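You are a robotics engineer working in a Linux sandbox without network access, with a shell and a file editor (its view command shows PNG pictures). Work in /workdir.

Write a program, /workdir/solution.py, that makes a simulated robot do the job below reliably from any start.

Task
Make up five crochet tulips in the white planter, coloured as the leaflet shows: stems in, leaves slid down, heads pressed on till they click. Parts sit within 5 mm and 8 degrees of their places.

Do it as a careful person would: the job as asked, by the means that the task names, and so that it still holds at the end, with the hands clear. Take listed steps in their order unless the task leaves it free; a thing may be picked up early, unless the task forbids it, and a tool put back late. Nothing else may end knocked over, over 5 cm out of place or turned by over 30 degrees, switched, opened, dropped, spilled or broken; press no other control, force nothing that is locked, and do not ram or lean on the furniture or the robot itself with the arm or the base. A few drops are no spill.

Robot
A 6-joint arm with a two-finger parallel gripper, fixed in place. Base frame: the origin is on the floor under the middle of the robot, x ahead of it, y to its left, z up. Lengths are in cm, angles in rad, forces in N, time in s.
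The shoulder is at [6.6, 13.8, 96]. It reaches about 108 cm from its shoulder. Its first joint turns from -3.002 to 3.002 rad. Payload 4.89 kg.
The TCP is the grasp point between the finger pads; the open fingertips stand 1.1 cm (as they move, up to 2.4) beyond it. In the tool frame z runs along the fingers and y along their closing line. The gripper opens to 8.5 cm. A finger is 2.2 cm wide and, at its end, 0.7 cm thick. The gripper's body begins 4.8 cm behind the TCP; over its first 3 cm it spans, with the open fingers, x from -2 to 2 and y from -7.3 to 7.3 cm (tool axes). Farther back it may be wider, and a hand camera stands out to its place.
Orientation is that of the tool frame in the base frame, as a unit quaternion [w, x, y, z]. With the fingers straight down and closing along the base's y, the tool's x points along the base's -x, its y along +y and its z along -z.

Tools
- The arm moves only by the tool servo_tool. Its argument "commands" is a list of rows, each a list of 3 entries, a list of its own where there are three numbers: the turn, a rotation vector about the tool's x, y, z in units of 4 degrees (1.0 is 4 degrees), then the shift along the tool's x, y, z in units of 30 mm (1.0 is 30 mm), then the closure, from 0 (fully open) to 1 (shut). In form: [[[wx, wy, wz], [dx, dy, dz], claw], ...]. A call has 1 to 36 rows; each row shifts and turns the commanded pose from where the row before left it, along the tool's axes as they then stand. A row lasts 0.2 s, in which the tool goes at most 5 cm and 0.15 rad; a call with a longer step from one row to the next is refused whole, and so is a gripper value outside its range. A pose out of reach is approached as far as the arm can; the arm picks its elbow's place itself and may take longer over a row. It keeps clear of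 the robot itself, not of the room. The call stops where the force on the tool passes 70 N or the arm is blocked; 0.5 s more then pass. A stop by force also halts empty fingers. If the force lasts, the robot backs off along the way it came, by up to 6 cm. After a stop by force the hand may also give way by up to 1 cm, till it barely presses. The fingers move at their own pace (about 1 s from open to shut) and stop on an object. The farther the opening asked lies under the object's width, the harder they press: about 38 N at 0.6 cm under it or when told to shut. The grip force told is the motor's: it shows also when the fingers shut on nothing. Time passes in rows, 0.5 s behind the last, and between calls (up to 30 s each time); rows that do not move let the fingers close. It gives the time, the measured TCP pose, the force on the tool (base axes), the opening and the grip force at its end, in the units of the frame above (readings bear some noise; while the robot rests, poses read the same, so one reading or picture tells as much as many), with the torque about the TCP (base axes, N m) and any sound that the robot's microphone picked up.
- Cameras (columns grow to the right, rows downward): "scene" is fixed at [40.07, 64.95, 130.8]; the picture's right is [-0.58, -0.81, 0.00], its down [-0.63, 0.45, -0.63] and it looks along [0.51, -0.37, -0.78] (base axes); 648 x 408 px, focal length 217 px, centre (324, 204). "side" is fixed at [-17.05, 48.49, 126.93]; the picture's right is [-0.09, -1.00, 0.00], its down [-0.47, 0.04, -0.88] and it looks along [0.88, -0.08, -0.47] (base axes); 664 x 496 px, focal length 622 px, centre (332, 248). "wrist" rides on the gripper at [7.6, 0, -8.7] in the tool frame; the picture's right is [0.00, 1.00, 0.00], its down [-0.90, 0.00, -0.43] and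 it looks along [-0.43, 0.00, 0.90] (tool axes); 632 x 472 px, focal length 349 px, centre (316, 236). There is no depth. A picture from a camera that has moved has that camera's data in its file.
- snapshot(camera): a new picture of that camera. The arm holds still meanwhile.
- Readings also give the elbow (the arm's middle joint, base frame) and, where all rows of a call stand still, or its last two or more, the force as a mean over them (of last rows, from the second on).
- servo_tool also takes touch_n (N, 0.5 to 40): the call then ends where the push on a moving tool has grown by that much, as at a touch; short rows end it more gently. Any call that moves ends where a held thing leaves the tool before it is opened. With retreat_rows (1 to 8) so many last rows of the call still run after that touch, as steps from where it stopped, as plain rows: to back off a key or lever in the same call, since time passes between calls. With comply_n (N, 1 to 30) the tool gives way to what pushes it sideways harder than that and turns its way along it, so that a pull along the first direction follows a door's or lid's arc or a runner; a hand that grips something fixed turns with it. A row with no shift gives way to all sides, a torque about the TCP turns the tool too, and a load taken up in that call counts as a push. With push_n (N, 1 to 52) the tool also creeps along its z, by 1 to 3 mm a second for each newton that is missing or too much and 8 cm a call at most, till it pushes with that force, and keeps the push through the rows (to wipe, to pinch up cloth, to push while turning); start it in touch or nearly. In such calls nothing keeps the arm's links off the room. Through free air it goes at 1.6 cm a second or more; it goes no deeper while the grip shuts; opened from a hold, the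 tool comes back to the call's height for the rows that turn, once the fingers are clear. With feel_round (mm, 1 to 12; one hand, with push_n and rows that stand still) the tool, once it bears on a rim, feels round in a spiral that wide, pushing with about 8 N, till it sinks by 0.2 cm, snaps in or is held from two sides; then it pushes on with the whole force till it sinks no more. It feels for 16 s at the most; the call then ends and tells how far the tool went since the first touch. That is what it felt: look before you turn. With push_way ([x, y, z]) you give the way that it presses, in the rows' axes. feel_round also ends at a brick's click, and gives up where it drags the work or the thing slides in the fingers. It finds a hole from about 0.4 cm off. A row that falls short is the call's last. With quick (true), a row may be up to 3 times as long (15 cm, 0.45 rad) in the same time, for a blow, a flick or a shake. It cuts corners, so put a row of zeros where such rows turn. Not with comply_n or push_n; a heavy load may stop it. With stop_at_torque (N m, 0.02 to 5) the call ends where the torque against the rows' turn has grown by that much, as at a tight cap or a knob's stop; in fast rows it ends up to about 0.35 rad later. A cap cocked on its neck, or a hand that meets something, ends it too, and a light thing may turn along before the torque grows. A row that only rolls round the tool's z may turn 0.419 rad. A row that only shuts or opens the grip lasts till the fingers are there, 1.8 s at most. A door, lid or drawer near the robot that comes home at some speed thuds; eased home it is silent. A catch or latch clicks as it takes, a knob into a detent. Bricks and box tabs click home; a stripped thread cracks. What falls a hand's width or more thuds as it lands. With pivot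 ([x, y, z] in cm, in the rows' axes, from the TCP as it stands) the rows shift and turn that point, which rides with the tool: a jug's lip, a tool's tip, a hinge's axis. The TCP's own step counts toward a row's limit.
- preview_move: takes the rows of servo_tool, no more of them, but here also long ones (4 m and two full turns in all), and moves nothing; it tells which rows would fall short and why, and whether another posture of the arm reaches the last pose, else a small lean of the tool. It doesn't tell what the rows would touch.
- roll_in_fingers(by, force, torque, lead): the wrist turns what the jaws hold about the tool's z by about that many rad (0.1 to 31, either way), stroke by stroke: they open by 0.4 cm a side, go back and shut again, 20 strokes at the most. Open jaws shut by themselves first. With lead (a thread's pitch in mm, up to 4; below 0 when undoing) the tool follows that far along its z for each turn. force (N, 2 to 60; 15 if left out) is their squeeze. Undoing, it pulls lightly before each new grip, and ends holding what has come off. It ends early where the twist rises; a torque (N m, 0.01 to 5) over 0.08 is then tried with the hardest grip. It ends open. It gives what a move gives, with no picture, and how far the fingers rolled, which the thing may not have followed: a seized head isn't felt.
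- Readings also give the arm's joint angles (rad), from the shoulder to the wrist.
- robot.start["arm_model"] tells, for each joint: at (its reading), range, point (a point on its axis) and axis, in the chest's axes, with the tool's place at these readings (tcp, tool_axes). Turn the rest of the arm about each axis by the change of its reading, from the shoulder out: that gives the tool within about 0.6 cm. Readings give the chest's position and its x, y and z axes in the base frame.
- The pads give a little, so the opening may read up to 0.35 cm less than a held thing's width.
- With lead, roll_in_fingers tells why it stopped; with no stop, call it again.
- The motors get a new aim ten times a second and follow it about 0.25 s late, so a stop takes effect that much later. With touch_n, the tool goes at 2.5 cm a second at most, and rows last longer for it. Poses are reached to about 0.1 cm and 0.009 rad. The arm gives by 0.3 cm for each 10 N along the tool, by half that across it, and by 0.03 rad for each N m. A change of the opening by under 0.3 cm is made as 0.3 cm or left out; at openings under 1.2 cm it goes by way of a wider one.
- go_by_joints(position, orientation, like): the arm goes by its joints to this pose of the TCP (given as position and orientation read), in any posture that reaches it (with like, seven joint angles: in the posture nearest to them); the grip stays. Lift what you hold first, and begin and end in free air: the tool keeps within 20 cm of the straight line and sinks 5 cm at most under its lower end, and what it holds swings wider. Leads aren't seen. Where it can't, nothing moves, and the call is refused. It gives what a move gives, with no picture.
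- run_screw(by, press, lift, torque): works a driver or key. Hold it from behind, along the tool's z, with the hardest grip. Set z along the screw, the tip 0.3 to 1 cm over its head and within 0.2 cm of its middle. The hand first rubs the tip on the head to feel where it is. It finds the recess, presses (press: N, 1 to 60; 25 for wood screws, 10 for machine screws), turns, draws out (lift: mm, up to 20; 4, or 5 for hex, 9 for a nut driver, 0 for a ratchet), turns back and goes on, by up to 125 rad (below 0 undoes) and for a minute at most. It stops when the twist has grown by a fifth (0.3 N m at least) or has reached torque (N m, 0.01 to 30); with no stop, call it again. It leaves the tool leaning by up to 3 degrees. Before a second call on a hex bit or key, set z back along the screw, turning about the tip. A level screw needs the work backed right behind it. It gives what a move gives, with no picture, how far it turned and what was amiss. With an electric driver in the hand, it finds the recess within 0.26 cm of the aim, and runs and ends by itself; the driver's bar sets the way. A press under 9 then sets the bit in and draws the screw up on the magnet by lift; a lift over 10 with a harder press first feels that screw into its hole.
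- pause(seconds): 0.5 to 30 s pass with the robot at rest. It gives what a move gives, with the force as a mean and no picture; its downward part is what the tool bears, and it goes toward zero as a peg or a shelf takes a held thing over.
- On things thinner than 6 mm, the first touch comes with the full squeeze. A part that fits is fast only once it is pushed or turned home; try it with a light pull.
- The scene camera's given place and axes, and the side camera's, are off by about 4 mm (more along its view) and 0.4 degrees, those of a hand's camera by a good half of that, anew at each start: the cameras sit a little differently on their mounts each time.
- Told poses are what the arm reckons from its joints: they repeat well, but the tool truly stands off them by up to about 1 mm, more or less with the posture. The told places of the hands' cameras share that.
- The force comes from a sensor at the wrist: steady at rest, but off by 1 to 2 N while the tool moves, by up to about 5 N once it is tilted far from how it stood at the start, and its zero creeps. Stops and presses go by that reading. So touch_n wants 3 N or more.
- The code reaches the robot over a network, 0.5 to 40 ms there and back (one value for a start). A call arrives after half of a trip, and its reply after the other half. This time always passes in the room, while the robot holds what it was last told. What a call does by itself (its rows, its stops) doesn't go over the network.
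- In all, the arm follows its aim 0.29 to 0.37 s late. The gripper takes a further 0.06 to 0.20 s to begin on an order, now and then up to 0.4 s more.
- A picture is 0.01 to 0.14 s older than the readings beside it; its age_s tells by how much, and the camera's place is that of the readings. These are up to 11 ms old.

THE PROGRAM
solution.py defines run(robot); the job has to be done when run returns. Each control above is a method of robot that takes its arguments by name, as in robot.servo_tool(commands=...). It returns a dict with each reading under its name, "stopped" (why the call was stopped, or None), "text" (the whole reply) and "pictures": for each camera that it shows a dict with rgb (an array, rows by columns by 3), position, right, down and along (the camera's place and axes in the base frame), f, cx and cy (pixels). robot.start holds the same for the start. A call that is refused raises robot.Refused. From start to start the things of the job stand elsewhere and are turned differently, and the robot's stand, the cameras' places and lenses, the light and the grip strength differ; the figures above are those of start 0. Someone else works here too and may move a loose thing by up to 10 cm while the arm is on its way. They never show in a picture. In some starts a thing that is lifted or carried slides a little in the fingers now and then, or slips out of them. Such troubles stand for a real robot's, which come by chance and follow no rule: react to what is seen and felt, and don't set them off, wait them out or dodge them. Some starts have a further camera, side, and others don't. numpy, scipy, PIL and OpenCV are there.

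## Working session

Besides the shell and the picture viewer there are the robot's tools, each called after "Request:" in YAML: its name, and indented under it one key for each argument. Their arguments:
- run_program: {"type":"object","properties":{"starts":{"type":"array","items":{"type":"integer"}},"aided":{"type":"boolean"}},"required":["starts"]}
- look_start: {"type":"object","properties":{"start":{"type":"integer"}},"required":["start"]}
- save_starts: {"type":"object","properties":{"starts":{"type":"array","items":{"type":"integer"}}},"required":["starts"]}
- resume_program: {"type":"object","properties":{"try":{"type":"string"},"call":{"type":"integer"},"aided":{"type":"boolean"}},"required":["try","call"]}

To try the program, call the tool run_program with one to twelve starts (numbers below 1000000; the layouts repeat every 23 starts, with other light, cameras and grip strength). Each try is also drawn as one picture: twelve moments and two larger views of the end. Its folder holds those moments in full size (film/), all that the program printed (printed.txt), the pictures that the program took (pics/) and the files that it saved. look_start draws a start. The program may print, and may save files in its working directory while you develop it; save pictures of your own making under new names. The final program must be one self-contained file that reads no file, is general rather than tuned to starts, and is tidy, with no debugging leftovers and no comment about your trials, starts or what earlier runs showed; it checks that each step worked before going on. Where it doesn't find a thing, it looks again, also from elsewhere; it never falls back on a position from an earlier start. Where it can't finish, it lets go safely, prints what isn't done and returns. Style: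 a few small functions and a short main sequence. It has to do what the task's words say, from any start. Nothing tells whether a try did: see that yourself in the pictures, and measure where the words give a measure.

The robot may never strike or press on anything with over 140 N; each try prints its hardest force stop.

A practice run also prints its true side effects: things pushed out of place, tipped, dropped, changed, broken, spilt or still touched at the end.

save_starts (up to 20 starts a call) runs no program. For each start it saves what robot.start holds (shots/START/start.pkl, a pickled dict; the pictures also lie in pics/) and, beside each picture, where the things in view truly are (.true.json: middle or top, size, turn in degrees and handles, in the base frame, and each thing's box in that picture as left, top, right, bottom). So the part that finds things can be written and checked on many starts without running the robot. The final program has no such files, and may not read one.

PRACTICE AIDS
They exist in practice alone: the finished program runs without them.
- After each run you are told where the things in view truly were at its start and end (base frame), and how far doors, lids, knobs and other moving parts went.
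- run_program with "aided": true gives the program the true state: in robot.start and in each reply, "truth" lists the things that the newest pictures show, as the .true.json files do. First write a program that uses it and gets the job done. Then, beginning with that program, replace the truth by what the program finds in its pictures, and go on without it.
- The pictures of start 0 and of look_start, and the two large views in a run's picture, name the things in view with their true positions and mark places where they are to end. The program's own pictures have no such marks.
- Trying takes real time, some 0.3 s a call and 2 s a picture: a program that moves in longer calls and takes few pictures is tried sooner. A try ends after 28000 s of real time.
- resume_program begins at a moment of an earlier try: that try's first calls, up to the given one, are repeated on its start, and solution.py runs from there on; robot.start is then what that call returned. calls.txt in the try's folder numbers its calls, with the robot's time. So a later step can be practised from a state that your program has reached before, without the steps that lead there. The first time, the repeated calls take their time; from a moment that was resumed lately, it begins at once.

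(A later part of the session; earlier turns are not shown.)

```bash
cd /workdir && cat > survey.py <<'E'
import pickle,json,numpy as np,glob,os
for s in range(26):
    if not os.path.exists(f'shots/{s}'): continue
    d=pickle.load(open(f'shots/{s}/start.pkl','rb'))
    t=json.load(open(f'shots/{s}/pics/000_scene.true.json'))['things']
    print('==',s,'tcp',d['position'],d['orientation'],list(d['pictures']),[ (p['rgb'].shape[:2],p['f']) for p in d['pictures'].values()], d['chest position'], 'scene',d['pictures']['scene']['position'])
    pl=[x for x in t if 'planter' in x['name']][0]
    c=np.array(pl['centre']);a=np.radians(pl['yaw'])
    R=np.array([[np.cos(a),np.sin(a)],[-np.sin(a),np.cos(a)]])
    print('  planter',pl['centre'],pl['yaw'],pl['size'],pl['foot_top_z'], 'dist %.1f'%np.hypot(*c[:2]),'robot in planter frame',np.round(R@(-c[:2]),1))
    for x in sorted(t,key=lambda x:x['name'][-4:]):
        if x is pl: continue
        p=np.array(x['centre'])
        print('   ',x['name'].ljust(18),np.round(R@(p-c)[:2],1),'z %.1f'%(p[2]-pl['foot_top_z'][0]),'yaw',(x['yaw']-pl['yaw']+180)%360-180,'tilt',x['tilt'],x['size'],[k for k in x if k not in('name','centre','size','yaw','tilt','foot_top_z','box')])
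E
python3 survey.py
```

```text
== 0 tcp [58.18, 10.96, 101.51] [0.0, 0.0, 1.0, 0.0] ['scene', 'wrist', 'side'] [((408, 648), 217.2), ((472, 632), 348.8), ((496, 664), 621.6)] [-0.01, 0.0, 95.99] scene [ 40.07  64.95 130.8 ]
  planter [67.2, 45.3, 76.7] -45.0 [27.4, 7.4, 5.5] [74.0, 79.5] dist 81.0 robot in planter frame [-15.5 -79.5]
    pink tulip head    [-32.3 -10.8] z 1.8 yaw 123.0 tilt 90 [3.6, 3.6, 4.9] []
    yellow tulip head  [-10.  -6.] z 1.8 yaw 58.0 tilt 99 [3.6, 3.6, 4.9] []
    red tulip head     [-32.    1.1] z 1.8 yaw 174.0 tilt 90 [3.6, 3.6, 4.9] []
    yellow tulip head  [-24.  -17.5] z 1.8 yaw -55.0 tilt 90 [3.6, 3.6, 4.9] []
    pink tulip head    [-15.1 -18.2] z 1.8 yaw 107.0 tilt 90 [3.6, 3.6, 4.9] []
    leaf pair          [0.6 6.6] z 4.1 yaw -5.0 tilt 0 [7.2, 2.3, 8.3] []
    leaf pair          [  4.2 -14.4] z 5.5 yaw -133.0 tilt 0 [7.2, 2.3, 8.3] []
    leaf pair          [17.8  1.6] z 4.1 yaw -83.0 tilt 0 [7.2, 2.3, 8.3] []
    leaf pair          [24.5 -1.6] z 4.1 yaw 14.0 tilt 0 [7.2, 2.3, 8.3] []
    leaf pair          [26.3 -7.1] z 4.1 yaw 176.0 tilt 0 [7.2, 2.3, 8.3] []
    tulip stem         [-25.5  -2.7] z 7.5 yaw -90.0 tilt 0 [0.8, 0.8, 14.2] []
    tulip stem         [-20.2  -2.7] z 7.5 yaw -90.0 tilt 0 [0.8, 0.8, 14.2] []
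    tulip stem         [-25.5   2.5] z 7.5 yaw -90.0 tilt 0 [0.8, 0.8, 14.2] []
    tulip stem         [-20.2   2.5] z 7.5 yaw -90.0 tilt 0 [0.8, 0.8, 14.2] []
    tulip stem         [-22.8   7.7] z 7.5 yaw -90.0 tilt 0 [0.8, 0.8, 14.2] []
== 1 tcp [33.18, -53.49, 100.59] [0.0, 0.0, 1.0, -0.001] ['scene', 'wrist', 'side'] [((408, 648), 291.3), ((472, 632), 348.8), ((496, 664), 597.3)] [0.0, -0.01, 96.0] scene [ 40.05 -64.98 146.79]
  planter [69.5, -60.5, 76.7] -90.0 [27.4, 7.4, 5.5] [74.0, 79.5] dist 92.1 robot in planter frame [-60.5 -69.5]
    pink tulip head    [-33.7 -16.2] z 1.8 yaw -107.0 tilt 90 [3.6, 3.6, 4.9] []
    yellow tulip head  [-35.3  -6.9] z 1.8 yaw -155.0 tilt 90 [3.6, 3.6, 4.9] []
    red tulip head     [-2.4  7.8] z 1.8 yaw 97.0 tilt 90 [3.6, 3.6, 4.9] []
    yellow tulip head  [-13.4 -12.9] z 3.2 yaw -116.0 tilt 90 [3.6, 3.6, 4.9] []
    pink tulip head    [-25.  -18.1] z 1.8 yaw -144.0 tilt 90 [3.6, 3.6, 4.9] []
    leaf pair          [  1.7 -14.1] z 5.5 yaw 92.0 tilt 0 [7.2, 2.3, 8.3] []
    leaf pair          [10.5 -7.6] z 2.1 yaw 39.0 tilt 72 [7.2, 2.3, 8.3] []
    leaf pair          [ 23.6 -11.7] z 5.5 yaw 16.0 tilt 0 [7.2, 2.3, 8.3] []
    leaf pair          [ 22.8 -18.5] z 4.1 yaw -130.0 tilt 0 [7.2, 2.3, 8.3] []
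    leaf pair          [22.9 -2.2] z 4.1 yaw 146.0 tilt 0 [7.2, 2.3, 8.3] []
    tulip stem         [-27.7  -3.9] z 7.5 yaw -93.0 tilt 0 [0.8, 0.8, 14.2] []
    tulip stem         [-22.5  -4.2] z 7.5 yaw -93.0 tilt 0 [0.8, 0.8, 14.2] []
    tulip stem         [-27.4   1.3] z 7.5 yaw -93.0 tilt 0 [0.8, 0.8, 14.2] []
    tulip stem         [-22.2   1. ] z 7.5 yaw -93.0 tilt 0 [0.8, 0.8, 14.2] []
    tulip stem         [-24.5   6.3] z 7.5 yaw -93.0 tilt 0 [0.8, 0.8, 14.2] []
== 2 tcp [46.61, -38.17, 102.24] [0.0, 0.0, 1.0, 0.0] ['scene', 'wrist', 'side'] [((408, 648), 276.6), ((472, 632), 348.8), ((496, 664), 663.8)] [0.01, 0.02, 96.0] scene [  5.07 -64.95 146.7 ]
  planter [49.5, -70.5, 76.7] -90.0 [27.4, 7.4, 5.5] [74.0, 79.5] dist 86.1 robot in planter frame [-70.5 -49.5]
    pink tulip head    [-22.5 -18.4] z 1.8 yaw -132.0 tilt 90 [3.6, 3.6, 4.9] []
    yellow tulip head  [ -8.6 -11.2] z 3.2 yaw 101.0 tilt 90 [3.6, 3.6, 4.9] []
    red tulip head     [-33.1 -14.8] z 1.8 yaw -63.0 tilt 90 [3.6, 3.6, 4.9] []
    yellow tulip head  [-13.9 -17.7] z 1.9 yaw -92.0 tilt 109 [3.6, 3.6, 4.9] []
    pink tulip head    [-30.7  -6.2] z 1.8 yaw 69.0 tilt 90 [3.6, 3.6, 4.9] []
    leaf pair          [ 27.3 -14.9] z 4.1 yaw 162.0 tilt 0 [7.2, 2.3, 8.3] []
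    leaf pair          [-2.8  8. ] z 4.1 yaw 161.0 tilt 0 [7.2, 2.3, 8.3] []
    leaf pair          [ 14.3 -12.1] z 5.5 yaw 93.0 tilt 0 [7.2, 2.3, 8.3] []
    leaf pair          [ 5.  -7.7] z 4.1 yaw -163.0 tilt 0 [7.2, 2.3, 8.3] []
    leaf pair          [17.5  2.2] z 4.1 yaw 89.0 tilt 0 [7.2, 2.3, 8.3] []
    tulip stem         [-24.3  -0.9] z 7.5 yaw -92.0 tilt 0 [0.8, 0.8, 14.2] []
    tulip stem         [-19.1  -1. ] z 7.5 yaw -92.0 tilt 0 [0.8, 0.8, 14.2] []
    tulip stem         [-24.2   4.3] z 7.5 yaw -92.0 tilt 0 [0.8, 0.8, 14.2] []
    tulip stem         [-19.    4.2] z 7.5 yaw -92.0 tilt 0 [0.8, 0.8, 14.2] []
    tulip stem         [-21.4   9.5] z 7.5 yaw -92.0 tilt 0 [0.8, 0.8, 14.2] []
== 3 tcp [49.88, -32.98, 110.14] [0.0, 0.0, 1.0, 0.0] ['scene', 'wrist', 'side'] [((408, 648), 247.3), ((472, 632), 348.8), ((496, 664), 677.7)] [-0.02, 0.01, 95.98] scene [ 39.96  49.91 146.82]
  planter [58.9, -62.8, 76.7] -90.0 [27.4, 7.4, 5.5] [74.0, 79.5] dist 86.1 robot in planter frame [-62.8 -58.9]
    pink tulip head    [-26.3 -11.7] z 3.1 yaw 0.0 tilt 94 [3.6, 3.6, 4.9] []
    yellow tulip head  [-35.  -11.7] z 1.8 yaw 149.0 tilt 90 [3.6, 3.6, 4.9] []
    red tulip head     [-34.9  -6.2] z 1.8 yaw -176.0 tilt 90 [3.6, 3.6, 4.9] []
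    yellow tulip head  [-5.5  8.9] z 1.8 yaw -145.0 tilt 90 [3.6, 3.6, 4.9] []
    pink tulip head    [-13.2 -16.5] z 1.8 yaw -135.0 tilt 90 [3.6, 3.6, 4.9] []
    leaf pair          [ -0.1 -14. ] z 5.5 yaw 103.0 tilt 0 [7.2, 2.3, 8.3] []
    leaf pair          [  9.7 -13.4] z 5.5 yaw -53.0 tilt 0 [7.2, 2.3, 8.3] []
    leaf pair          [20. -0.] z 4.1 yaw -172.0 tilt 0 [7.2, 2.3, 8.3] []
    leaf pair          [ 17.8 -12.2] z 5.5 yaw 166.0 tilt 0 [7.2, 2.3, 8.3] []
    leaf pair          [23.9 -8.1] z 4.1 yaw -74.0 tilt 0 [7.2, 2.3, 8.3] []
    tulip stem         [-27.2  -1.3] z 7.5 yaw -96.0 tilt 0 [0.8, 0.8, 14.2] []
    tulip stem         [-22.   -1.9] z 7.5 yaw -96.0 tilt 0 [0.8, 0.8, 14.2] []
    tulip stem         [-26.6   3.9] z 7.5 yaw -96.0 tilt 0 [0.8, 0.8, 14.2] []
    tulip stem         [-21.4   3.3] z 7.5 yaw -96.0 tilt 0 [0.8, 0.8, 14.2] []
    tulip stem         [-23.5   8.7] z 7.5 yaw -96.0 tilt 0 [0.8, 0.8, 14.2] []
== 4 tcp [55.87, -4.49, 105.32] [0.0, 0.0, 1.0, 0.0] ['scene', 'wrist', 'side'] [((408, 648), 299.5), ((472, 632), 348.8), ((496, 664), 627.0)] [0.01, 0.02, 95.99] scene [ 40.05  64.95 146.8 ]
  planter [74.0, 39.2, 76.7] -42.0 [27.4, 7.4, 5.5] [74.0, 79.5] dist 83.7 robot in planter frame [-28.8 -78.6]
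    pink tulip head    [-15.5 -16.7] z 1.8 yaw -179.0 tilt 90 [3.6, 3.6, 4.9] []
    yellow tulip head  [-5.   8.4] z 1.8 yaw -13.0 tilt 90 [3.6, 3.6, 4.9] []
    red tulip head     [-35.6 -12.5] z 1.8 yaw -117.0 tilt 90 [3.6, 3.6, 4.9] []
    yellow tulip head  [-26.8  -9.1] z 3.1 yaw -112.0 tilt 94 [3.6, 3.6, 4.9] []
    pink tulip head    [-32.7   3.6] z 1.8 yaw 9.0 tilt 90 [3.6, 3.6, 4.9] []
    leaf pair          [  4.9 -10. ] z 5.5 yaw 61.0 tilt 0 [7.2, 2.3, 8.3] []
    leaf pair          [18.5  1.1] z 4.1 yaw 101.0 tilt 0 [7.2, 2.3, 8.3] []
    leaf pair          [ 26. -12.] z 4.1 yaw -93.0 tilt 0 [7.2, 2.3, 8.3] []
    leaf pair          [ 21.3 -12.9] z 5.5 yaw -97.0 tilt 0 [7.2, 2.3, 8.3] []
    leaf pair          [ 28.6 -21.2] z 4.1 yaw -43.0 tilt 0 [7.2, 2.3, 8.3] []
    tulip stem         [-25.   -0.7] z 7.5 yaw -97.0 tilt 0 [0.8, 0.8, 14.2] []
    tulip stem         [-19.8  -1.3] z 7.5 yaw -97.0 tilt 0 [0.8, 0.8, 14.2] []
    tulip stem         [-24.3   4.5] z 7.5 yaw -97.0 tilt 0 [0.8, 0.8, 14.2] []
    tulip stem         [-19.2   3.8] z 7.5 yaw -97.0 tilt 0 [0.8, 0.8, 14.2] []
    tulip stem         [-21.2   9.3] z 7.5 yaw -97.0 tilt 0 [0.8, 0.8, 14.2] []
== 5 tcp [20.53, -53.19, 102.84] [0.0, 0.001, 1.0, -0.001] ['scene', 'wrist', 'side'] [((408, 648), 286.5), ((472, 632), 348.8), ((496, 664), 645.2)] [-0.0, 0.01, 96.0] scene [ 22.03 -65.01 146.78]
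  planter [63.9, -70.2, 76.7] -66.0 [27.4, 7.4, 5.5] [74.0, 79.5] dist 94.9 robot in planter frame [-90.1 -29.8]
    pink tulip head    [-34.8   8.1] z 1.8 yaw -105.0 tilt 90 [3.6, 3.6, 4.9] []
    yellow tulip head  [-40.5   1. ] z 1.8 yaw -168.0 tilt 90 [3.6, 3.6, 4.9] []
    red tulip head     [-41.7  -4.2] z 1.8 yaw 83.0 tilt 90 [3.6, 3.6, 4.9] []
    yellow tulip head  [-26.  -11.4] z 1.8 yaw -68.0 tilt 90 [3.6, 3.6, 4.9] []
    pink tulip head    [-18.4 -14.9] z 1.8 yaw 32.0 tilt 90 [3.6, 3.6, 4.9] []
    leaf pair          [ -2.2 -16.8] z 5.5 yaw 58.0 tilt 0 [7.2, 2.3, 8.3] []
    leaf pair          [ -2.  -24.9] z 2.0 yaw -123.0 tilt 74 [7.2, 2.3, 8.3] []
    leaf pair          [  9.6 -22.8] z 5.5 yaw 57.0 tilt 0 [7.2, 2.3, 8.3] []
    leaf pair          [ 15.6 -30.8] z 5.5 yaw 38.0 tilt 0 [7.2, 2.3, 8.3] []
    leaf pair          [ 17.5 -14. ] z 4.1 yaw -174.0 tilt 0 [7.2, 2.3, 8.3] []
    tulip stem         [-23.5   5.5] z 7.5 yaw -110.0 tilt 0 [0.8, 0.8, 14.2] []
    tulip stem         [-18.7   3.8] z 7.5 yaw -110.0 tilt 0 [0.8, 0.8, 14.2] []
    tulip stem         [-21.7  10.4] z 7.5 yaw -110.0 tilt 0 [0.8, 0.8, 14.2] []
    tulip stem         [-16.8   8.7] z 7.5 yaw -110.0 tilt 0 [0.8, 0.8, 14.2] []
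    tulip stem         [-17.5  14.5] z 7.5 yaw -110.0 tilt 0 [0.8, 0.8, 14.2] []
== 6 tcp [33.73, -53.84, 105.87] [0.0, 0.0, 1.0, 0.0] ['scene', 'wrist', 'side'] [((408, 648), 236.8), ((472, 632), 348.8), ((496, 664), 681.4)] [0.01, -0.01, 96.0] scene [ 39.99 -65.01 130.78]
  planter [54.5, -60.5, 76.7] -90.0 [27.4, 7.4, 5.5] [74.0, 79.5] dist 81.4 robot in planter frame [-60.5 -54.5]
    pink tulip head    [-34.9 -11.9] z 1.8 yaw -14.0 tilt 90 [3.6, 3.6, 4.9] []
    yellow tulip head  [-13.3 -13.9] z 3.2 yaw 63.0 tilt 90 [3.6, 3.6, 4.9] []
    red tulip head     [-35.8  -7.2] z 1.8 yaw 140.0 tilt 90 [3.6, 3.6, 4.9] []
    yellow tulip head  [-9.4  8.1] z 1.8 yaw -165.0 tilt 90 [3.6, 3.6, 4.9] []
    pink tulip head    [-19.9 -17.6] z 1.8 yaw -17.0 tilt 90 [3.6, 3.6, 4.9] []
    leaf pair          [17.5  2.3] z 4.1 yaw 86.0 tilt 0 [7.2, 2.3, 8.3] []
    leaf pair          [ 15.6 -19.4] z 2.0 yaw -74.0 tilt 74 [7.2, 2.3, 8.3] []
    leaf pair          [-1.4 10.4] z 4.1 yaw -143.0 tilt 0 [7.2, 2.3, 8.3] []
    leaf pair          [27.2 -4.8] z 4.1 yaw 57.0 tilt 0 [7.2, 2.3, 8.3] []
    leaf pair          [ 23.4 -19.8] z 1.2 yaw -7.0 tilt 86 [7.2, 2.3, 8.3] []
    tulip stem         [-24.6  -3.7] z 7.5 yaw -90.0 tilt 0 [0.8, 0.8, 14.2] []
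    tulip stem         [-19.4  -3.7] z 7.5 yaw -90.0 tilt 0 [0.8, 0.8, 14.2] []
    tulip stem         [-24.6   1.5] z 7.5 yaw -90.0 tilt 0 [0.8, 0.8, 14.2] []
    tulip stem         [-19.4   1.5] z 7.5 yaw -90.0 tilt 0 [0.8, 0.8, 14.2] []
    tulip stem         [-22.    6.7] z 7.5 yaw -90.0 tilt 0 [0.8, 0.8, 14.2] []
== 7 tcp [60.58, -3.78, 108.79] [0.001, 0.001, 1.0, 0.0] ['scene', 'wrist', 'side'] [((408, 648), 242.0), ((472, 632), 348.8), ((496, 664), 624.7)] [0.0, -0.01, 96.0] scene [ 22.08 -64.98 130.81]
  planter [64.5, -55.5, 76.7] -90.0 [27.4, 7.4, 5.5] [74.0, 79.5] dist 85.1 robot in planter frame [-55.5 -64.5]
    pink tulip head    [-34.3 -12.7] z 1.8 yaw 105.0 tilt 90 [3.6, 3.6, 4.9] []
    yellow tulip head  [-2.1  8.4] z 1.8 yaw 160.0 tilt 90 [3.6, 3.6, 4.9] []
    red tulip head     [-17.7 -17.9] z 1.8 yaw -127.0 tilt 90 [3.6, 3.6, 4.9] []
    yellow tulip head  [5.7 7.9] z 1.8 yaw -7.0 tilt 90 [3.6, 3.6, 4.9] []
    pink tulip head    [-8.6  8.9] z 1.8 yaw -160.0 tilt 90 [3.6, 3.6, 4.9] []
    leaf pair          [  1.1 -13. ] z 5.5 yaw -102.0 tilt 0 [7.2, 2.3, 8.3] []
    leaf pair          [24.9 -2.9] z 4.1 yaw 67.0 tilt 0 [7.2, 2.3, 8.3] []
    leaf pair          [  8.8 -17.4] z 4.1 yaw 101.0 tilt 0 [7.2, 2.3, 8.3] []
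    leaf pair          [ 18.  -14.2] z 5.5 yaw 83.0 tilt 0 [7.2, 2.3, 8.3] []
    leaf pair          [ 23.3 -17.5] z 5.5 yaw 110.0 tilt 0 [7.2, 2.3, 8.3] []
    tulip stem         [-27.9  -4.3] z 7.5 yaw -85.0 tilt 0 [0.8, 0.8, 14.2] []
    tulip stem         [-22.7  -3.9] z 7.5 yaw -85.0 tilt 0 [0.8, 0.8, 14.2] []
    tulip stem         [-28.3   0.9] z 7.5 yaw -85.0 tilt 0 [0.8, 0.8, 14.2] []
    tulip stem         [-23.1   1.3] z 7.5 yaw -85.0 tilt 0 [0.8, 0.8, 14.2] []
    tulip stem         [-26.1   6.3] z 7.5 yaw -85.0 tilt 0 [0.8, 0.8, 14.2] []
== 8 tcp [36.79, -41.32, 100.73] [0.0, 0.0, 1.0, 0.0] ['scene', 'wrist', 'side'] [((408, 648), 274.5), ((472, 632), 348.8), ((496, 664), 679.6)] [0.0, 0.01, 95.99] scene [ 39.98 -64.98 130.78]
  planter [59.7, -64.0, 76.7] -93.0 [27.4, 7.4, 5.5] [74.0, 79.5] dist 87.5 robot in planter frame [-60.8 -63. ]
    pink tulip head    [-33.9 -13.4] z 1.8 yaw 166.0 tilt 90 [3.6, 3.6, 4.9] []
    yellow tulip head  [ -9.7 -12. ] z 1.8 yaw -11.0 tilt 90 [3.6, 3.6, 4.9] []
    red tulip head     [-36.3 -20.1] z 1.8 yaw -5.0 tilt 90 [3.6, 3.6, 4.9] []
    yellow tulip head  [-16.6  -9.7] z 1.8 yaw -2.0 tilt 90 [3.6, 3.6, 4.9] []
    pink tulip head    [-18.9 -22.6] z 3.2 yaw 171.0 tilt 90 [3.6, 3.6, 4.9] []
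    leaf pair          [  2.9 -17.6] z 5.5 yaw 96.0 tilt 0 [7.2, 2.3, 8.3] []
    leaf pair          [  7.7 -14.7] z 5.5 yaw 96.0 tilt 0 [7.2, 2.3, 8.3] []
    leaf pair          [ 13.4 -10. ] z 4.1 yaw 89.0 tilt 0 [7.2, 2.3, 8.3] []
    leaf pair          [ 17.9 -13.6] z 5.5 yaw 96.0 tilt 0 [7.2, 2.3, 8.3] []
    leaf pair          [ 26.6 -17.9] z 4.1 yaw 141.0 tilt 0 [7.2, 2.3, 8.3] []
    tulip stem         [-27.6 -10.4] z 7.5 yaw -87.0 tilt 0 [0.8, 0.8, 14.2] []
    tulip stem         [-22.4 -10.1] z 7.5 yaw -87.0 tilt 0 [0.8, 0.8, 14.2] []
    tulip stem         [-27.9  -5.2] z 7.5 yaw -87.0 tilt 0 [0.8, 0.8, 14.2] []
    tulip stem         [-22.7  -4.9] z 7.5 yaw -87.0 tilt 0 [0.8, 0.8, 14.2] []
    tulip stem         [-25.5   0.2] z 7.5 yaw -87.0 tilt 0 [0.8, 0.8, 14.2] []
== 9 tcp [20.63, -56.94, 102.46] [0.0, 0.0, 1.0, 0.0] ['scene', 'wrist', 'side'] [((408, 648), 323.1), ((472, 632), 348.8), ((496, 664), 626.4)] [0.0, 0.0, 95.99] scene [ 22.06 -50.02 146.8 ]
  planter [59.5, -65.5, 76.7] -90.0 [27.4, 7.4, 5.5] [74.0, 79.5] dist 88.5 robot in planter frame [-65.5 -59.5]
    pink tulip head    [-4.3  7.5] z 1.8 yaw -68.0 tilt 90 [3.6, 3.6, 4.9] []
    yellow tulip head  [-34.1  -4.5] z 1.8 yaw -129.0 tilt 90 [3.6, 3.6, 4.9] []
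    red tulip head     [-1.9 -6.5] z 1.8 yaw 42.0 tilt 90 [3.6, 3.6, 4.9] []
    yellow tulip head  [-19.7 -11.6] z 3.2 yaw -172.0 tilt 90 [3.6, 3.6, 4.9] []
    pink tulip head    [-26.5  12.6] z 1.8 yaw -88.0 tilt 90 [3.6, 3.6, 4.9] []
    leaf pair          [-18.2 -18.8] z 4.1 yaw 1.0 tilt 0 [7.2, 2.3, 8.3] []
    leaf pair          [  8.7 -18. ] z 4.1 yaw 127.0 tilt 0 [7.2, 2.3, 8.3] []
    leaf pair          [ -9.3 -17.8] z 4.1 yaw 6.0 tilt 0 [7.2, 2.3, 8.3] []
    leaf pair          [27.5 -4.3] z 4.1 yaw -72.0 tilt 0 [7.2, 2.3, 8.3] []
    leaf pair          [ 25.5 -16.5] z 4.1 yaw -39.0 tilt 0 [7.2, 2.3, 8.3] []
    tulip stem         [-23.2  -4.8] z 7.5 yaw -86.0 tilt 0 [0.8, 0.8, 14.2] []
    tulip stem         [-18.   -4.4] z 7.5 yaw -86.0 tilt 0 [0.8, 0.8, 14.2] []
    tulip stem         [-23.6   0.4] z 7.5 yaw -86.0 tilt 0 [0.8, 0.8, 14.2] []
    tulip stem         [-18.4   0.8] z 7.5 yaw -86.0 tilt 0 [0.8, 0.8, 14.2] []
    tulip stem         [-21.4   5.8] z 7.5 yaw -86.0 tilt 0 [0.8, 0.8, 14.2] []
== 10 tcp [31.34, -30.39, 108.79] [0.0, 0.0, 1.0, -0.001] ['scene', 'wrist', 'side'] [((408, 648), 265.4), ((472, 632), 348.8), ((496, 664), 612.8)] [0.01, -0.01, 96.0] scene [ 39.94  49.92 130.82]
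< truncated lines 172-273 >
...[((408, 648), 217.2), ((472, 632), 348.8), ((496, 664), 681.4)] [-0.0, 0.0, 96.0] scene [ 40.02 -50.01 146.77]
  planter [53.9, -58.2, 76.7] 90.0 [27.4, 7.4, 5.5] [74.0, 79.5] dist 79.3 robot in planter frame [58.2 53.9]
    pink tulip head    [35.3  7.7] z 1.8 yaw -15.0 tilt 90 [3.6, 3.6, 4.9] []
    yellow tulip head  [ 8.7 13.5] z 3.2 yaw -128.0 tilt 90 [3.6, 3.6, 4.9] []
    red tulip head     [35.9  0. ] z 1.8 yaw 94.0 tilt 90 [3.6, 3.6, 4.9] []
    yellow tulip head  [15.  16.1] z 1.9 yaw 109.0 tilt 106 [3.6, 3.6, 4.9] []
    pink tulip head    [36.8 14. ] z 1.8 yaw 139.0 tilt 90 [3.6, 3.6, 4.9] []
    leaf pair          [-11.   7.] z 2.6 yaw 8.0 tilt 64 [7.2, 2.3, 8.3] []
    leaf pair          [ 0.8 -8.9] z 4.1 yaw -99.0 tilt 0 [7.2, 2.3, 8.3] []
    leaf pair          [-27.1  12.1] z 2.1 yaw -158.0 tilt 72 [7.2, 2.3, 8.3] []
    leaf pair          [-14.2  17.4] z 4.1 yaw 102.0 tilt 0 [7.2, 2.3, 8.3] []
    leaf pair          [-20.1   1.2] z 4.1 yaw 131.0 tilt 0 [7.2, 2.3, 8.3] []
    tulip stem         [25.   2.8] z 7.5 yaw 89.0 tilt 0 [0.8, 0.8, 14.2] []
    tulip stem         [19.8  2.9] z 7.5 yaw 89.0 tilt 0 [0.8, 0.8, 14.2] []
    tulip stem         [24.9 -2.4] z 7.5 yaw 89.0 tilt 0 [0.8, 0.8, 14.2] []
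    tulip stem         [19.7 -2.3] z 7.5 yaw 89.0 tilt 0 [0.8, 0.8, 14.2] []
    tulip stem         [22.2 -7.6] z 7.5 yaw 89.0 tilt 0 [0.8, 0.8, 14.2] []
== 17 tcp [50.24, -7.26, 103.35] [0.0, 0.0, 1.0, 0.0] ['scene', 'wrist', 'side'] [((408, 648), 294.8), ((472, 632), 348.8), ((496, 664), 671.6)] [0.0, 0.0, 95.99] scene [  5.07 -49.96 146.83]
  planter [60.1, -63.7, 76.7] -92.0 [27.4, 7.4, 5.5] [74.0, 79.5] dist 87.6 robot in planter frame [-61.6 -62.3]
    pink tulip head    [-38.5  -5.3] z 1.8 yaw 60.0 tilt 90 [3.6, 3.6, 4.9] []
    yellow tulip head  [ -8.7 -12.9] z 3.8 yaw -88.0 tilt 0 [3.6, 3.6, 4.9] []
    red tulip head     [-34.  -14.5] z 1.8 yaw -106.0 tilt 90 [3.6, 3.6, 4.9] []
    yellow tulip head  [ -8.8 -18.6] z 1.8 yaw -34.0 tilt 90 [3.6, 3.6, 4.9] []
    pink tulip head    [-14.4   9.8] z 1.8 yaw 80.0 tilt 90 [3.6, 3.6, 4.9] []
    leaf pair          [-6.9  8. ] z 4.1 yaw 23.0 tilt 0 [7.2, 2.3, 8.3] []
    leaf pair          [  5.9 -13.6] z 5.5 yaw 89.0 tilt 0 [7.2, 2.3, 8.3] []
    leaf pair          [ 11.1 -13.7] z 5.5 yaw 89.0 tilt 0 [7.2, 2.3, 8.3] []
    leaf pair          [ -0.  -11.3] z 5.5 yaw -143.0 tilt 0 [7.2, 2.3, 8.3] []
    leaf pair          [23.6 -4. ] z 4.1 yaw 72.0 tilt 0 [7.2, 2.3, 8.3] []
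    tulip stem         [-29.9  -4.4] z 7.5 yaw -111.0 tilt 0 [0.8, 0.8, 14.2] []
    tulip stem         [-25.   -6.3] z 7.5 yaw -111.0 tilt 0 [0.8, 0.8, 14.2] []
    tulip stem         [-28.    0.4] z 7.5 yaw -111.0 tilt 0 [0.8, 0.8, 14.2] []
    tulip stem         [-23.2  -1.4] z 7.5 yaw -111.0 tilt 0 [0.8, 0.8, 14.2] []
    tulip stem         [-23.8   4.4] z 7.5 yaw -111.0 tilt 0 [0.8, 0.8, 14.2] []
== 18 tcp [57.21, -13.07, 109.19] [0.0, 0.0, 1.0, 0.0] ['scene', 'wrist', 'side'] [((408, 648), 280.9), ((472, 632), 348.8), ((496, 664), 667.9)] [0.01, -0.01, 95.99] scene [ 40.06  49.9  130.91]
  planter [64.5, -60.5, 76.7] -90.0 [27.4, 7.4, 5.5] [74.0, 79.5] dist 88.4 robot in planter frame [-60.5 -64.5]
    pink tulip head    [-33.6  -0.9] z 1.8 yaw -105.0 tilt 90 [3.6, 3.6, 4.9] []
    yellow tulip head  [ -5.9 -12. ] z 3.8 yaw -90.0 tilt 0 [3.6, 3.6, 4.9] []
    red tulip head     [-18.8  -7.7] z 1.8 yaw 100.0 tilt 90 [3.6, 3.6, 4.9] []
    yellow tulip head  [-32.3 -10. ] z 1.8 yaw -161.0 tilt 90 [3.6, 3.6, 4.9] []
    pink tulip head    [-11.3 -18. ] z 1.8 yaw 149.0 tilt 90 [3.6, 3.6, 4.9] []
    leaf pair          [  2.8 -20. ] z 4.1 yaw 155.0 tilt 0 [7.2, 2.3, 8.3] []
    leaf pair          [20.3 -1.5] z 4.1 yaw -72.0 tilt 0 [7.2, 2.3, 8.3] []
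    leaf pair          [17.4 -4.6] z 2.1 yaw 171.0 tilt 73 [7.2, 2.3, 8.3] []
    leaf pair          [-0.8  6.1] z 4.1 yaw -180.0 tilt 0 [7.2, 2.3, 8.3] []
    leaf pair          [ 20.2 -16.4] z 4.1 yaw 120.0 tilt 0 [7.2, 2.3, 8.3] []
    tulip stem         [-24.2  -3.1] z 7.5 yaw -92.0 tilt 0 [0.8, 0.8, 14.2] []
    tulip stem         [-19.   -3.3] z 7.5 yaw -92.0 tilt 0 [0.8, 0.8, 14.2] []
    tulip stem         [-23.9   2.1] z 7.5 yaw -92.0 tilt 0 [0.8, 0.8, 14.2] []
    tulip stem         [-18.7   1.8] z 7.5 yaw -92.0 tilt 0 [0.8, 0.8, 14.2] []
    tulip stem         [-21.1   7.2] z 7.5 yaw -92.0 tilt 0 [0.8, 0.8, 14.2] []
== 19 tcp [33.9, -44.49, 108.8] [0.0, 0.0, 1.0, 0.0] ['scene', 'wrist', 'side'] [((408, 648), 217.2), ((472, 632), 348.8), ((496, 664), 681.4)] [0.01, -0.0, 96.01] scene [ 40.03 -64.95 146.79]
  planter [54.5, -64.2, 76.7] -90.0 [27.4, 7.4, 5.5] [74.0, 79.5] dist 84.2 robot in planter frame [-64.2 -54.5]
    pink tulip head    [-3.7 -5.8] z 1.8 yaw 100.0 tilt 90 [3.6, 3.6, 4.9] []
    yellow tulip head  [-14.4 -18. ] z 1.8 yaw 116.0 tilt 90 [3.6, 3.6, 4.9] []
    red tulip head     [-30.2  -1.9] z 1.8 yaw 179.0 tilt 90 [3.6, 3.6, 4.9] []
    yellow tulip head  [-31.  -10.1] z 1.8 yaw 148.0 tilt 90 [3.6, 3.6, 4.9] []
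    pink tulip head    [-8.7 11.2] z 1.8 yaw -133.0 tilt 90 [3.6, 3.6, 4.9] []
    leaf pair          [  3.2 -12. ] z 5.5 yaw 90.0 tilt 0 [7.2, 2.3, 8.3] []
    leaf pair          [  9.9 -16.9] z 4.1 yaw -175.0 tilt 0 [7.2, 2.3, 8.3] []
    leaf pair          [19.9 -2.5] z 4.1 yaw -59.0 tilt 0 [7.2, 2.3, 8.3] []
    leaf pair          [ 18.8 -12. ] z 5.5 yaw 90.0 tilt 0 [7.2, 2.3, 8.3] []
    leaf pair          [ 27.4 -13. ] z 4.1 yaw 81.0 tilt 0 [7.2, 2.3, 8.3] []
    tulip stem         [-23.2   0.5] z 7.5 yaw -90.0 tilt 0 [0.8, 0.8, 14.2] []
    tulip stem         [-18.    0.5] z 7.5 yaw -90.0 tilt 0 [0.8, 0.8, 14.2] []
    tulip stem         [-23.1   5.7] z 7.5 yaw -90.0 tilt 0 [0.8, 0.8, 14.2] []
    tulip stem         [-17.9   5.7] z 7.5 yaw -90.0 tilt 0 [0.8, 0.8, 14.2] []
    tulip stem         [-20.5  10.9] z 7.5 yaw -90.0 tilt 0 [0.8, 0.8, 14.2] []
== 20 tcp [35.67, -32.52, 101.18] [0.001, 0.0, 1.0, -0.001] ['scene', 'wrist', 'side'] [((408, 648), 275.0), ((472, 632), 348.8), ((496, 664), 676.0)] [0.01, 0.0, 96.01] scene [ 40.03  64.92 146.81]
  planter [69.3, -60.3, 76.7] -88.0 [27.4, 7.4, 5.5] [74.0, 79.5] dist 91.9 robot in planter frame [-62.7 -67.2]
    pink tulip head    [-34.3  -0. ] z 1.8 yaw -148.0 tilt 90 [3.6, 3.6, 4.9] []
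    yellow tulip head  [-30.7 -16.8] z 1.8 yaw -5.0 tilt 90 [3.6, 3.6, 4.9] []
    red tulip head     [ -6.4 -16.8] z 1.8 yaw -65.0 tilt 90 [3.6, 3.6, 4.9] []
    yellow tulip head  [-4.1 -5.8] z 1.7 yaw 92.0 tilt 90 [3.6, 3.6, 4.9] []
    pink tulip head    [-5.7 10.8] z 1.8 yaw -72.0 tilt 90 [3.6, 3.6, 4.9] []
    leaf pair          [ 5.2 -8.5] z 4.1 yaw 0.0 tilt 0 [7.2, 2.3, 8.3] []
    leaf pair          [  9.1 -18.9] z 4.1 yaw -2.0 tilt 0 [7.2, 2.3, 8.3] []
    leaf pair          [20.8  0.2] z 4.1 yaw -139.0 tilt 0 [7.2, 2.3, 8.3] []
    leaf pair          [ 15.1 -10.7] z 5.5 yaw 103.0 tilt 0 [7.2, 2.3, 8.3] []
    leaf pair          [ 26.7 -15.2] z 4.1 yaw -32.0 tilt 0 [7.2, 2.3, 8.3] []
    tulip stem         [-25.3  -3.9] z 7.5 yaw -96.0 tilt 0 [0.8, 0.8, 14.2] []
    tulip stem         [-20.1  -4.5] z 7.5 yaw -96.0 tilt 0 [0.8, 0.8, 14.2] []
    tulip stem         [-24.7   1.2] z 7.5 yaw -96.0 tilt 0 [0.8, 0.8, 14.2] []
    tulip stem         [-19.5   0.6] z 7.5 yaw -96.0 tilt 0 [0.8, 0.8, 14.2] []
    tulip stem         [-21.5   6.1] z 7.5 yaw -96.0 tilt 0 [0.8, 0.8, 14.2] []
== 21 tcp [34.67, -28.91, 107.31] [0.0, 0.0, 1.0, 0.0] ['scene', 'wrist', 'side'] [((408, 648), 219.3), ((472, 632), 348.8), ((496, 664), 658.5)] [-0.0, -0.01, 95.99] scene [ 22.01 -64.98 146.78]
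  planter [22.8, -71.3, 76.7] -134.0 [27.4, 7.4, 5.5] [74.0, 79.5] dist 74.9 robot in planter frame [-35.5 -65.9]
    pink tulip head    [ -3.4 -14.3] z 1.8 yaw -41.0 tilt 90 [3.6, 3.6, 4.9] []
    yellow tulip head  [ 0.7 14.1] z 1.8 yaw 51.0 tilt 90 [3.6, 3.6, 4.9] []
    red tulip head     [-32.8   2.1] z 1.8 yaw 18.0 tilt 90 [3.6, 3.6, 4.9] []
    yellow tulip head  [-33.7  -4.4] z 1.8 yaw -132.0 tilt 90 [3.6, 3.6, 4.9] []
    pink tulip head    [-23.1 -15.8] z 1.8 yaw 57.0 tilt 90 [3.6, 3.6, 4.9] []
    leaf pair          [-7.  10.6] z 4.1 yaw 165.0 tilt 0 [7.2, 2.3, 8.3] []
    leaf pair          [9.2 9.7] z 4.1 yaw 0.0 tilt 0 [7.2, 2.3, 8.3] []
    leaf pair          [20.9 -0.6] z 4.1 yaw 178.0 tilt 0 [7.2, 2.3, 8.3] []
    leaf pair          [ 18.3 -14.5] z 4.1 yaw 128.0 tilt 0 [7.2, 2.3, 8.3] []
    leaf pair          [ 28.6 -15.9] z 4.1 yaw -153.0 tilt 0 [7.2, 2.3, 8.3] []
    tulip stem         [-23.5  -0.2] z 7.5 yaw -82.0 tilt 0 [0.8, 0.8, 14.2] []
    tulip stem         [-18.3   0.5] z 7.5 yaw -82.0 tilt 0 [0.8, 0.8, 14.2] []
    tulip stem         [-24.2   5. ] z 7.5 yaw -82.0 tilt 0 [0.8, 0.8, 14.2] []
    tulip stem         [-19.    5.7] z 7.5 yaw -82.0 tilt 0 [0.8, 0.8, 14.2] []
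    tulip stem         [-22.4  10.5] z 7.5 yaw -82.0 tilt 0 [0.8, 0.8, 14.2] []
== 22 tcp [41.51, -13.77, 107.92] [0.0, 0.0, 1.0, 0.0] ['scene', 'wrist', 'side'] [((408, 648), 254.9), ((472, 632), 348.8), ((496, 664), 681.4)] [0.0, -0.0, 96.01] scene [ 40.02 -64.95 146.79]
  planter [69.5, -60.5, 76.7] -90.0 [27.4, 7.4, 5.5] [74.0, 79.5] dist 92.1 robot in planter frame [-60.5 -69.5]
    pink tulip head    [-34.7  -3.5] z 1.8 yaw 112.0 tilt 90 [3.6, 3.6, 4.9] []
    yellow tulip head  [ -8.6 -18.8] z 1.8 yaw -140.0 tilt 90 [3.6, 3.6, 4.9] []
    red tulip head     [-31.2   6.7] z 1.8 yaw -146.0 tilt 90 [3.6, 3.6, 4.9] []
    yellow tulip head  [-3.5  7.7] z 1.8 yaw 10.0 tilt 90 [3.6, 3.6, 4.9] []
    pink tulip head    [-11.4   9.3] z 1.8 yaw 101.0 tilt 90 [3.6, 3.6, 4.9] []
    leaf pair          [26.8 -9.6] z 4.1 yaw -99.0 tilt 0 [7.2, 2.3, 8.3] []
    leaf pair          [-2.4 -6.3] z 4.1 yaw 2.0 tilt 0 [7.2, 2.3, 8.3] []
    leaf pair          [23.1 -0.3] z 4.1 yaw -72.0 tilt 0 [7.2, 2.3, 8.3] []
    leaf pair          [ 16.9 -19.2] z 1.2 yaw 8.0 tilt 86 [7.2, 2.3, 8.3] []
    leaf pair          [ 22.7 -12. ] z 5.5 yaw 90.0 tilt 0 [7.2, 2.3, 8.3] []
    tulip stem         [-24.6  -3.7] z 7.5 yaw -90.0 tilt 0 [0.8, 0.8, 14.2] []
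    tulip stem         [-19.4  -3.7] z 7.5 yaw -90.0 tilt 0 [0.8, 0.8, 14.2] []
    tulip stem         [-24.6   1.5] z 7.5 yaw -90.0 tilt 0 [0.8, 0.8, 14.2] []
    tulip stem         [-19.4   1.5] z 7.5 yaw -90.0 tilt 0 [0.8, 0.8, 14.2] []
    tulip stem         [-22.    6.7] z 7.5 yaw -90.0 tilt 0 [0.8, 0.8, 14.2] []
== 23 tcp [42.47, 28.76, 103.43] [-0.001, 0.0, 1.0, 0.0] ['scene', 'wrist', 'side'] [((408, 648), 287.4), ((472, 632), 348.8), ((496, 664), 609.9)] [0.0, -0.01, 96.0] scene [ 22.06  49.97 130.8 ]
  planter [67.2, 45.3, 76.7] -45.0 [27.4, 7.4, 5.5] [74.0, 79.5] dist 81.0 robot in planter frame [-15.5 -79.5]
    pink tulip head    [-32.3 -10.8] z 1.8 yaw 123.0 tilt 90 [3.6, 3.6, 4.9] []
    yellow tulip head  [-10.  -6.] z 1.8 yaw 58.0 tilt 99 [3.6, 3.6, 4.9] []
    red tulip head     [-32.    1.1] z 1.8 yaw 174.0 tilt 90 [3.6, 3.6, 4.9] []
    yellow tulip head  [-24.  -17.5] z 1.8 yaw -55.0 tilt 90 [3.6, 3.6, 4.9] []
    pink tulip head    [-15.1 -18.2] z 1.8 yaw 107.0 tilt 90 [3.6, 3.6, 4.9] []
    leaf pair          [0.6 6.6] z 4.1 yaw -5.0 tilt 0 [7.2, 2.3, 8.3] []
    leaf pair          [  4.2 -14.4] z 5.5 yaw -133.0 tilt 0 [7.2, 2.3, 8.3] []
    leaf pair          [17.8  1.6] z 4.1 yaw -83.0 tilt 0 [7.2, 2.3, 8.3] []
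    leaf pair          [24.5 -1.6] z 4.1 yaw 14.0 tilt 0 [7.2, 2.3, 8.3] []
    leaf pair          [26.3 -7.1] z 4.1 yaw 176.0 tilt 0 [7.2, 2.3, 8.3] []
    tulip stem         [-25.5  -2.7] z 7.5 yaw -90.0 tilt 0 [0.8, 0.8, 14.2] []
    tulip stem         [-20.2  -2.7] z 7.5 yaw -90.0 tilt 0 [0.8, 0.8, 14.2] []
    tulip stem         [-25.5   2.5] z 7.5 yaw -90.0 tilt 0 [0.8, 0.8, 14.2] []
    tulip stem         [-20.2   2.5] z 7.5 yaw -90.0 tilt 0 [0.8, 0.8, 14.2] []
    tulip stem         [-22.8   7.7] z 7.5 yaw -90.0 tilt 0 [0.8, 0.8, 14.2] []
== 24 tcp [49.58, -2.26, 100.19] [0.0, 0.001, 1.0, 0.0] ['scene', 'wrist', 'side'] [((408, 648), 289.6), ((472, 632), 348.8), ((496, 664), 613.4)] [-0.0, 0.0, 96.01] scene [ 40.04 -64.97 146.79]
  planter [69.5, -60.5, 76.7] -90.0 [27.4, 7.4, 5.5] [74.0, 79.5] dist 92.1 robot in planter frame [-60.5 -69.5]
    pink tulip head    [-33.7 -16.2] z 1.8 yaw -107.0 tilt 90 [3.6, 3.6, 4.9] []
    yellow tulip head  [-35.3  -6.9] z 1.8 yaw -155.0 tilt 90 [3.6, 3.6, 4.9] []
    red tulip head     [-2.4  7.8] z 1.8 yaw 97.0 tilt 90 [3.6, 3.6, 4.9] []
    yellow tulip head  [-13.4 -12.9] z 3.2 yaw -116.0 tilt 90 [3.6, 3.6, 4.9] []
    pink tulip head    [-25.  -18.1] z 1.8 yaw -144.0 tilt 90 [3.6, 3.6, 4.9] []
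    leaf pair          [  1.7 -14.1] z 5.5 yaw 92.0 tilt 0 [7.2, 2.3, 8.3] []
    leaf pair          [10.5 -7.6] z 2.1 yaw 39.0 tilt 72 [7.2, 2.3, 8.3] []
    leaf pair          [ 23.6 -11.7] z 5.5 yaw 16.0 tilt 0 [7.2, 2.3, 8.3] []
    leaf pair          [ 22.8 -18.5] z 4.1 yaw -130.0 tilt 0 [7.2, 2.3, 8.3] []
    leaf pair          [22.9 -2.2] z 4.1 yaw 146.0 tilt 0 [7.2, 2.3, 8.3] []
    tulip stem         [-27.7  -3.9] z 7.5 yaw -93.0 tilt 0 [0.8, 0.8, 14.2] []
    tulip stem         [-22.5  -4.2] z 7.5 yaw -93.0 tilt 0 [0.8, 0.8, 14.2] []
    tulip stem         [-27.4   1.3] z 7.5 yaw -93.0 tilt 0 [0.8, 0.8, 14.2] []
    tulip stem         [-22.2   1. ] z 7.5 yaw -93.0 tilt 0 [0.8, 0.8, 14.2] []
    tulip stem         [-24.5   6.3] z 7.5 yaw -93.0 tilt 0 [0.8, 0.8, 14.2] []
== 25 tcp [35.24, -28.41, 107.73] [0.0, 0.0, 1.0, -0.001] ['scene', 'wrist', 'side'] [((408, 648), 217.2), ((472, 632), 348.8), ((496, 664), 623.3)] [0.0, 0.01, 96.0] scene [ 40.02 -50.01 146.68]
  planter [49.5, -70.5, 76.7] -90.0 [27.4, 7.4, 5.5] [74.0, 79.5] dist 86.1 robot in planter frame [-70.5 -49.5]
    pink tulip head    [-22.5 -18.4] z 1.8 yaw -132.0 tilt 90 [3.6, 3.6, 4.9] []
    yellow tulip head  [ -8.6 -11.2] z 3.2 yaw 101.0 tilt 90 [3.6, 3.6, 4.9] []
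    red tulip head     [-33.1 -14.8] z 1.8 yaw -63.0 tilt 90 [3.6, 3.6, 4.9] []
    yellow tulip head  [-13.9 -17.7] z 1.9 yaw -92.0 tilt 109 [3.6, 3.6, 4.9] []
    pink tulip head    [-30.7  -6.2] z 1.8 yaw 69.0 tilt 90 [3.6, 3.6, 4.9] []
    leaf pair          [ 27.3 -14.9] z 4.1 yaw 162.0 tilt 0 [7.2, 2.3, 8.3] []
    leaf pair          [-2.8  8. ] z 4.1 yaw 161.0 tilt 0 [7.2, 2.3, 8.3] []
    leaf pair          [ 14.3 -12.1] z 5.5 yaw 93.0 tilt 0 [7.2, 2.3, 8.3] []
    leaf pair          [ 5.  -7.7] z 4.1 yaw -163.0 tilt 0 [7.2, 2.3, 8.3] []
    leaf pair          [17.5  2.2] z 4.1 yaw 89.0 tilt 0 [7.2, 2.3, 8.3] []
    tulip stem         [-24.3  -0.9] z 7.5 yaw -92.0 tilt 0 [0.8, 0.8, 14.2] []
    tulip stem         [-19.1  -1. ] z 7.5 yaw -92.0 tilt 0 [0.8, 0.8, 14.2] []
    tulip stem         [-24.2   4.3] z 7.5 yaw -92.0 tilt 0 [0.8, 0.8, 14.2] []
    tulip stem         [-19.    4.2] z 7.5 yaw -92.0 tilt 0 [0.8, 0.8, 14.2] []
    tulip stem         [-21.4   9.5] z 7.5 yaw -92.0 tilt 0 [0.8, 0.8, 14.2] []
```

```bash
cd /workdir && mkdir -p v && cat > sheet.py <<'E'
import pickle,numpy as np,cv2,sys
def sheet(ims,cols,path):
    h=max(i.shape[0] for i in ims);w=max(i.shape[1] for i in ims)
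    rows=(len(ims)+cols-1)//cols
    out=np.zeros((rows*h,cols*w,3),np.uint8)
    for k,i in enumerate(ims):
        out[k//cols*h:k//cols*h+i.shape[0],k%cols*w:k%cols*w+i.shape[1]]=i
    cv2.imwrite(path,out)
if __name__=='__main__':
    cam=sys.argv[1];ims=[]
    for s in sys.argv[2:]:
        d=pickle.load(open(f'shots/{s}/start.pkl','rb'))
        im=d['pictures'][cam]['rgb'][:,:,::-1].copy()
        cv2.putText(im,s,(5,25),0,0.9,(0,255,255),2)
        ims.append(im)
    sheet(ims,3,'v/sheet.png')
E
python3 sheet.py side 0 5 6 8 16 17; python3 survey.py | grep -E "^==|planter|tilt [1-9].*7.2|tilt 0.*3.6" | sed -n '20,75p' | cut -c1-110 | grep -v "^==" 
```

```text
  planter [64.5, -55.5, 76.7] -90.0 [27.4, 7.4, 5.5] [74.0, 79.5] dist 85.1 robot in planter frame [-55.5 -64.
  planter [59.7, -64.0, 76.7] -93.0 [27.4, 7.4, 5.5] [74.0, 79.5] dist 87.5 robot in planter frame [-60.8 -63.
  planter [59.5, -65.5, 76.7] -90.0 [27.4, 7.4, 5.5] [74.0, 79.5] dist 88.5 robot in planter frame [-65.5 -59.
  planter [58.5, -55.9, 76.7] -89.0 [27.4, 7.4, 5.5] [74.0, 79.5] dist 80.9 robot in planter frame [-56.9 -57.
    leaf pair          [ -6.3 -15.3] z 1.8 yaw 87.0 tilt 76 [7.2, 2.3, 8.3] []
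  planter [50.1, -58.6, 76.7] -91.0 [27.4, 7.4, 5.5] [74.0, 79.5] dist 77.1 robot in planter frame [-57.7 -51.
    pink tulip head    [-14.  -12.8] z 3.8 yaw -89.0 tilt 0 [3.6, 3.6, 4.9] []
  planter [49.3, -71.5, 76.7] -93.0 [27.4, 7.4, 5.5] [74.0, 79.5] dist 86.8 robot in planter frame [-68.8 -53.
  planter [61.3, -69.6, 76.7] -91.0 [27.4, 7.4, 5.5] [74.0, 79.5] dist 92.7 robot in planter frame [-68.5 -62.
    leaf pair          [ 2.7 -9.1] z 2.1 yaw 111.0 tilt 72 [7.2, 2.3, 8.3] []
  planter [45.5, 69.5, 76.7] 0.0 [27.4, 7.4, 5.5] [74.0, 79.5] dist 83.1 robot in planter frame [-45.5 -69.5]
  planter [64.5, -60.5, 76.7] -90.0 [27.4, 7.4, 5.5] [74.0, 79.5] dist 88.4 robot in planter frame [-60.5 -64.
    yellow tulip head  [ -5.9 -12. ] z 3.8 yaw -90.0 tilt 0 [3.6, 3.6, 4.9] []
    leaf pair          [ 12.9 -18.9] z 1.2 yaw 166.0 tilt 86 [7.2, 2.3, 8.3] []
  planter [53.9, -58.2, 76.7] 90.0 [27.4, 7.4, 5.5] [74.0, 79.5] dist 79.3 robot in planter frame [58.2 53.9]
    leaf pair          [-11.   7.] z 2.6 yaw 8.0 tilt 64 [7.2, 2.3, 8.3] []
    leaf pair          [-27.1  12.1] z 2.1 yaw -158.0 tilt 72 [7.2, 2.3, 8.3] []
  planter [60.1, -63.7, 76.7] -92.0 [27.4, 7.4, 5.5] [74.0, 79.5] dist 87.6 robot in planter frame [-61.6 -62.
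    yellow tulip head  [ -8.7 -12.9] z 3.8 yaw -88.0 tilt 0 [3.6, 3.6, 4.9] []
  planter [64.5, -60.5, 76.7] -90.0 [27.4, 7.4, 5.5] [74.0, 79.5] dist 88.4 robot in planter frame [-60.5 -64.
    yellow tulip head  [ -5.9 -12. ] z 3.8 yaw -90.0 tilt 0 [3.6, 3.6, 4.9] []
    leaf pair          [17.4 -4.6] z 2.1 yaw 171.0 tilt 73 [7.2, 2.3, 8.3] []
  planter [54.5, -64.2, 76.7] -90.0 [27.4, 7.4, 5.5] [74.0, 79.5] dist 84.2 robot in planter frame [-64.2 -54.
  planter [69.3, -60.3, 76.7] -88.0 [27.4, 7.4, 5.5] [74.0, 79.5] dist 91.9 robot in planter frame [-62.7 -67.
  planter [22.8, -71.3, 76.7] -134.0 [27.4, 7.4, 5.5] [74.0, 79.5] dist 74.9 robot in planter frame [-35.5 -65
  planter [69.5, -60.5, 76.7] -90.0 [27.4, 7.4, 5.5] [74.0, 79.5] dist 92.1 robot in planter frame [-60.5 -69.
    leaf pair          [ 16.9 -19.2] z 1.2 yaw 8.0 tilt 86 [7.2, 2.3, 8.3] []
  planter [67.2, 45.3, 76.7] -45.0 [27.4, 7.4, 5.5] [74.0, 79.5] dist 81.0 robot in planter frame [-15.5 -79.5
  planter [69.5, -60.5, 76.7] -90.0 [27.4, 7.4, 5.5] [74.0, 79.5] dist 92.1 robot in planter frame [-60.5 -69.
    leaf pair          [10.5 -7.6] z 2.1 yaw 39.0 tilt 72 [7.2, 2.3, 8.3] []
  planter [49.5, -70.5, 76.7] -90.0 [27.4, 7.4, 5.5] [74.0, 79.5] dist 86.1 robot in planter frame [-70.5 -49.
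```

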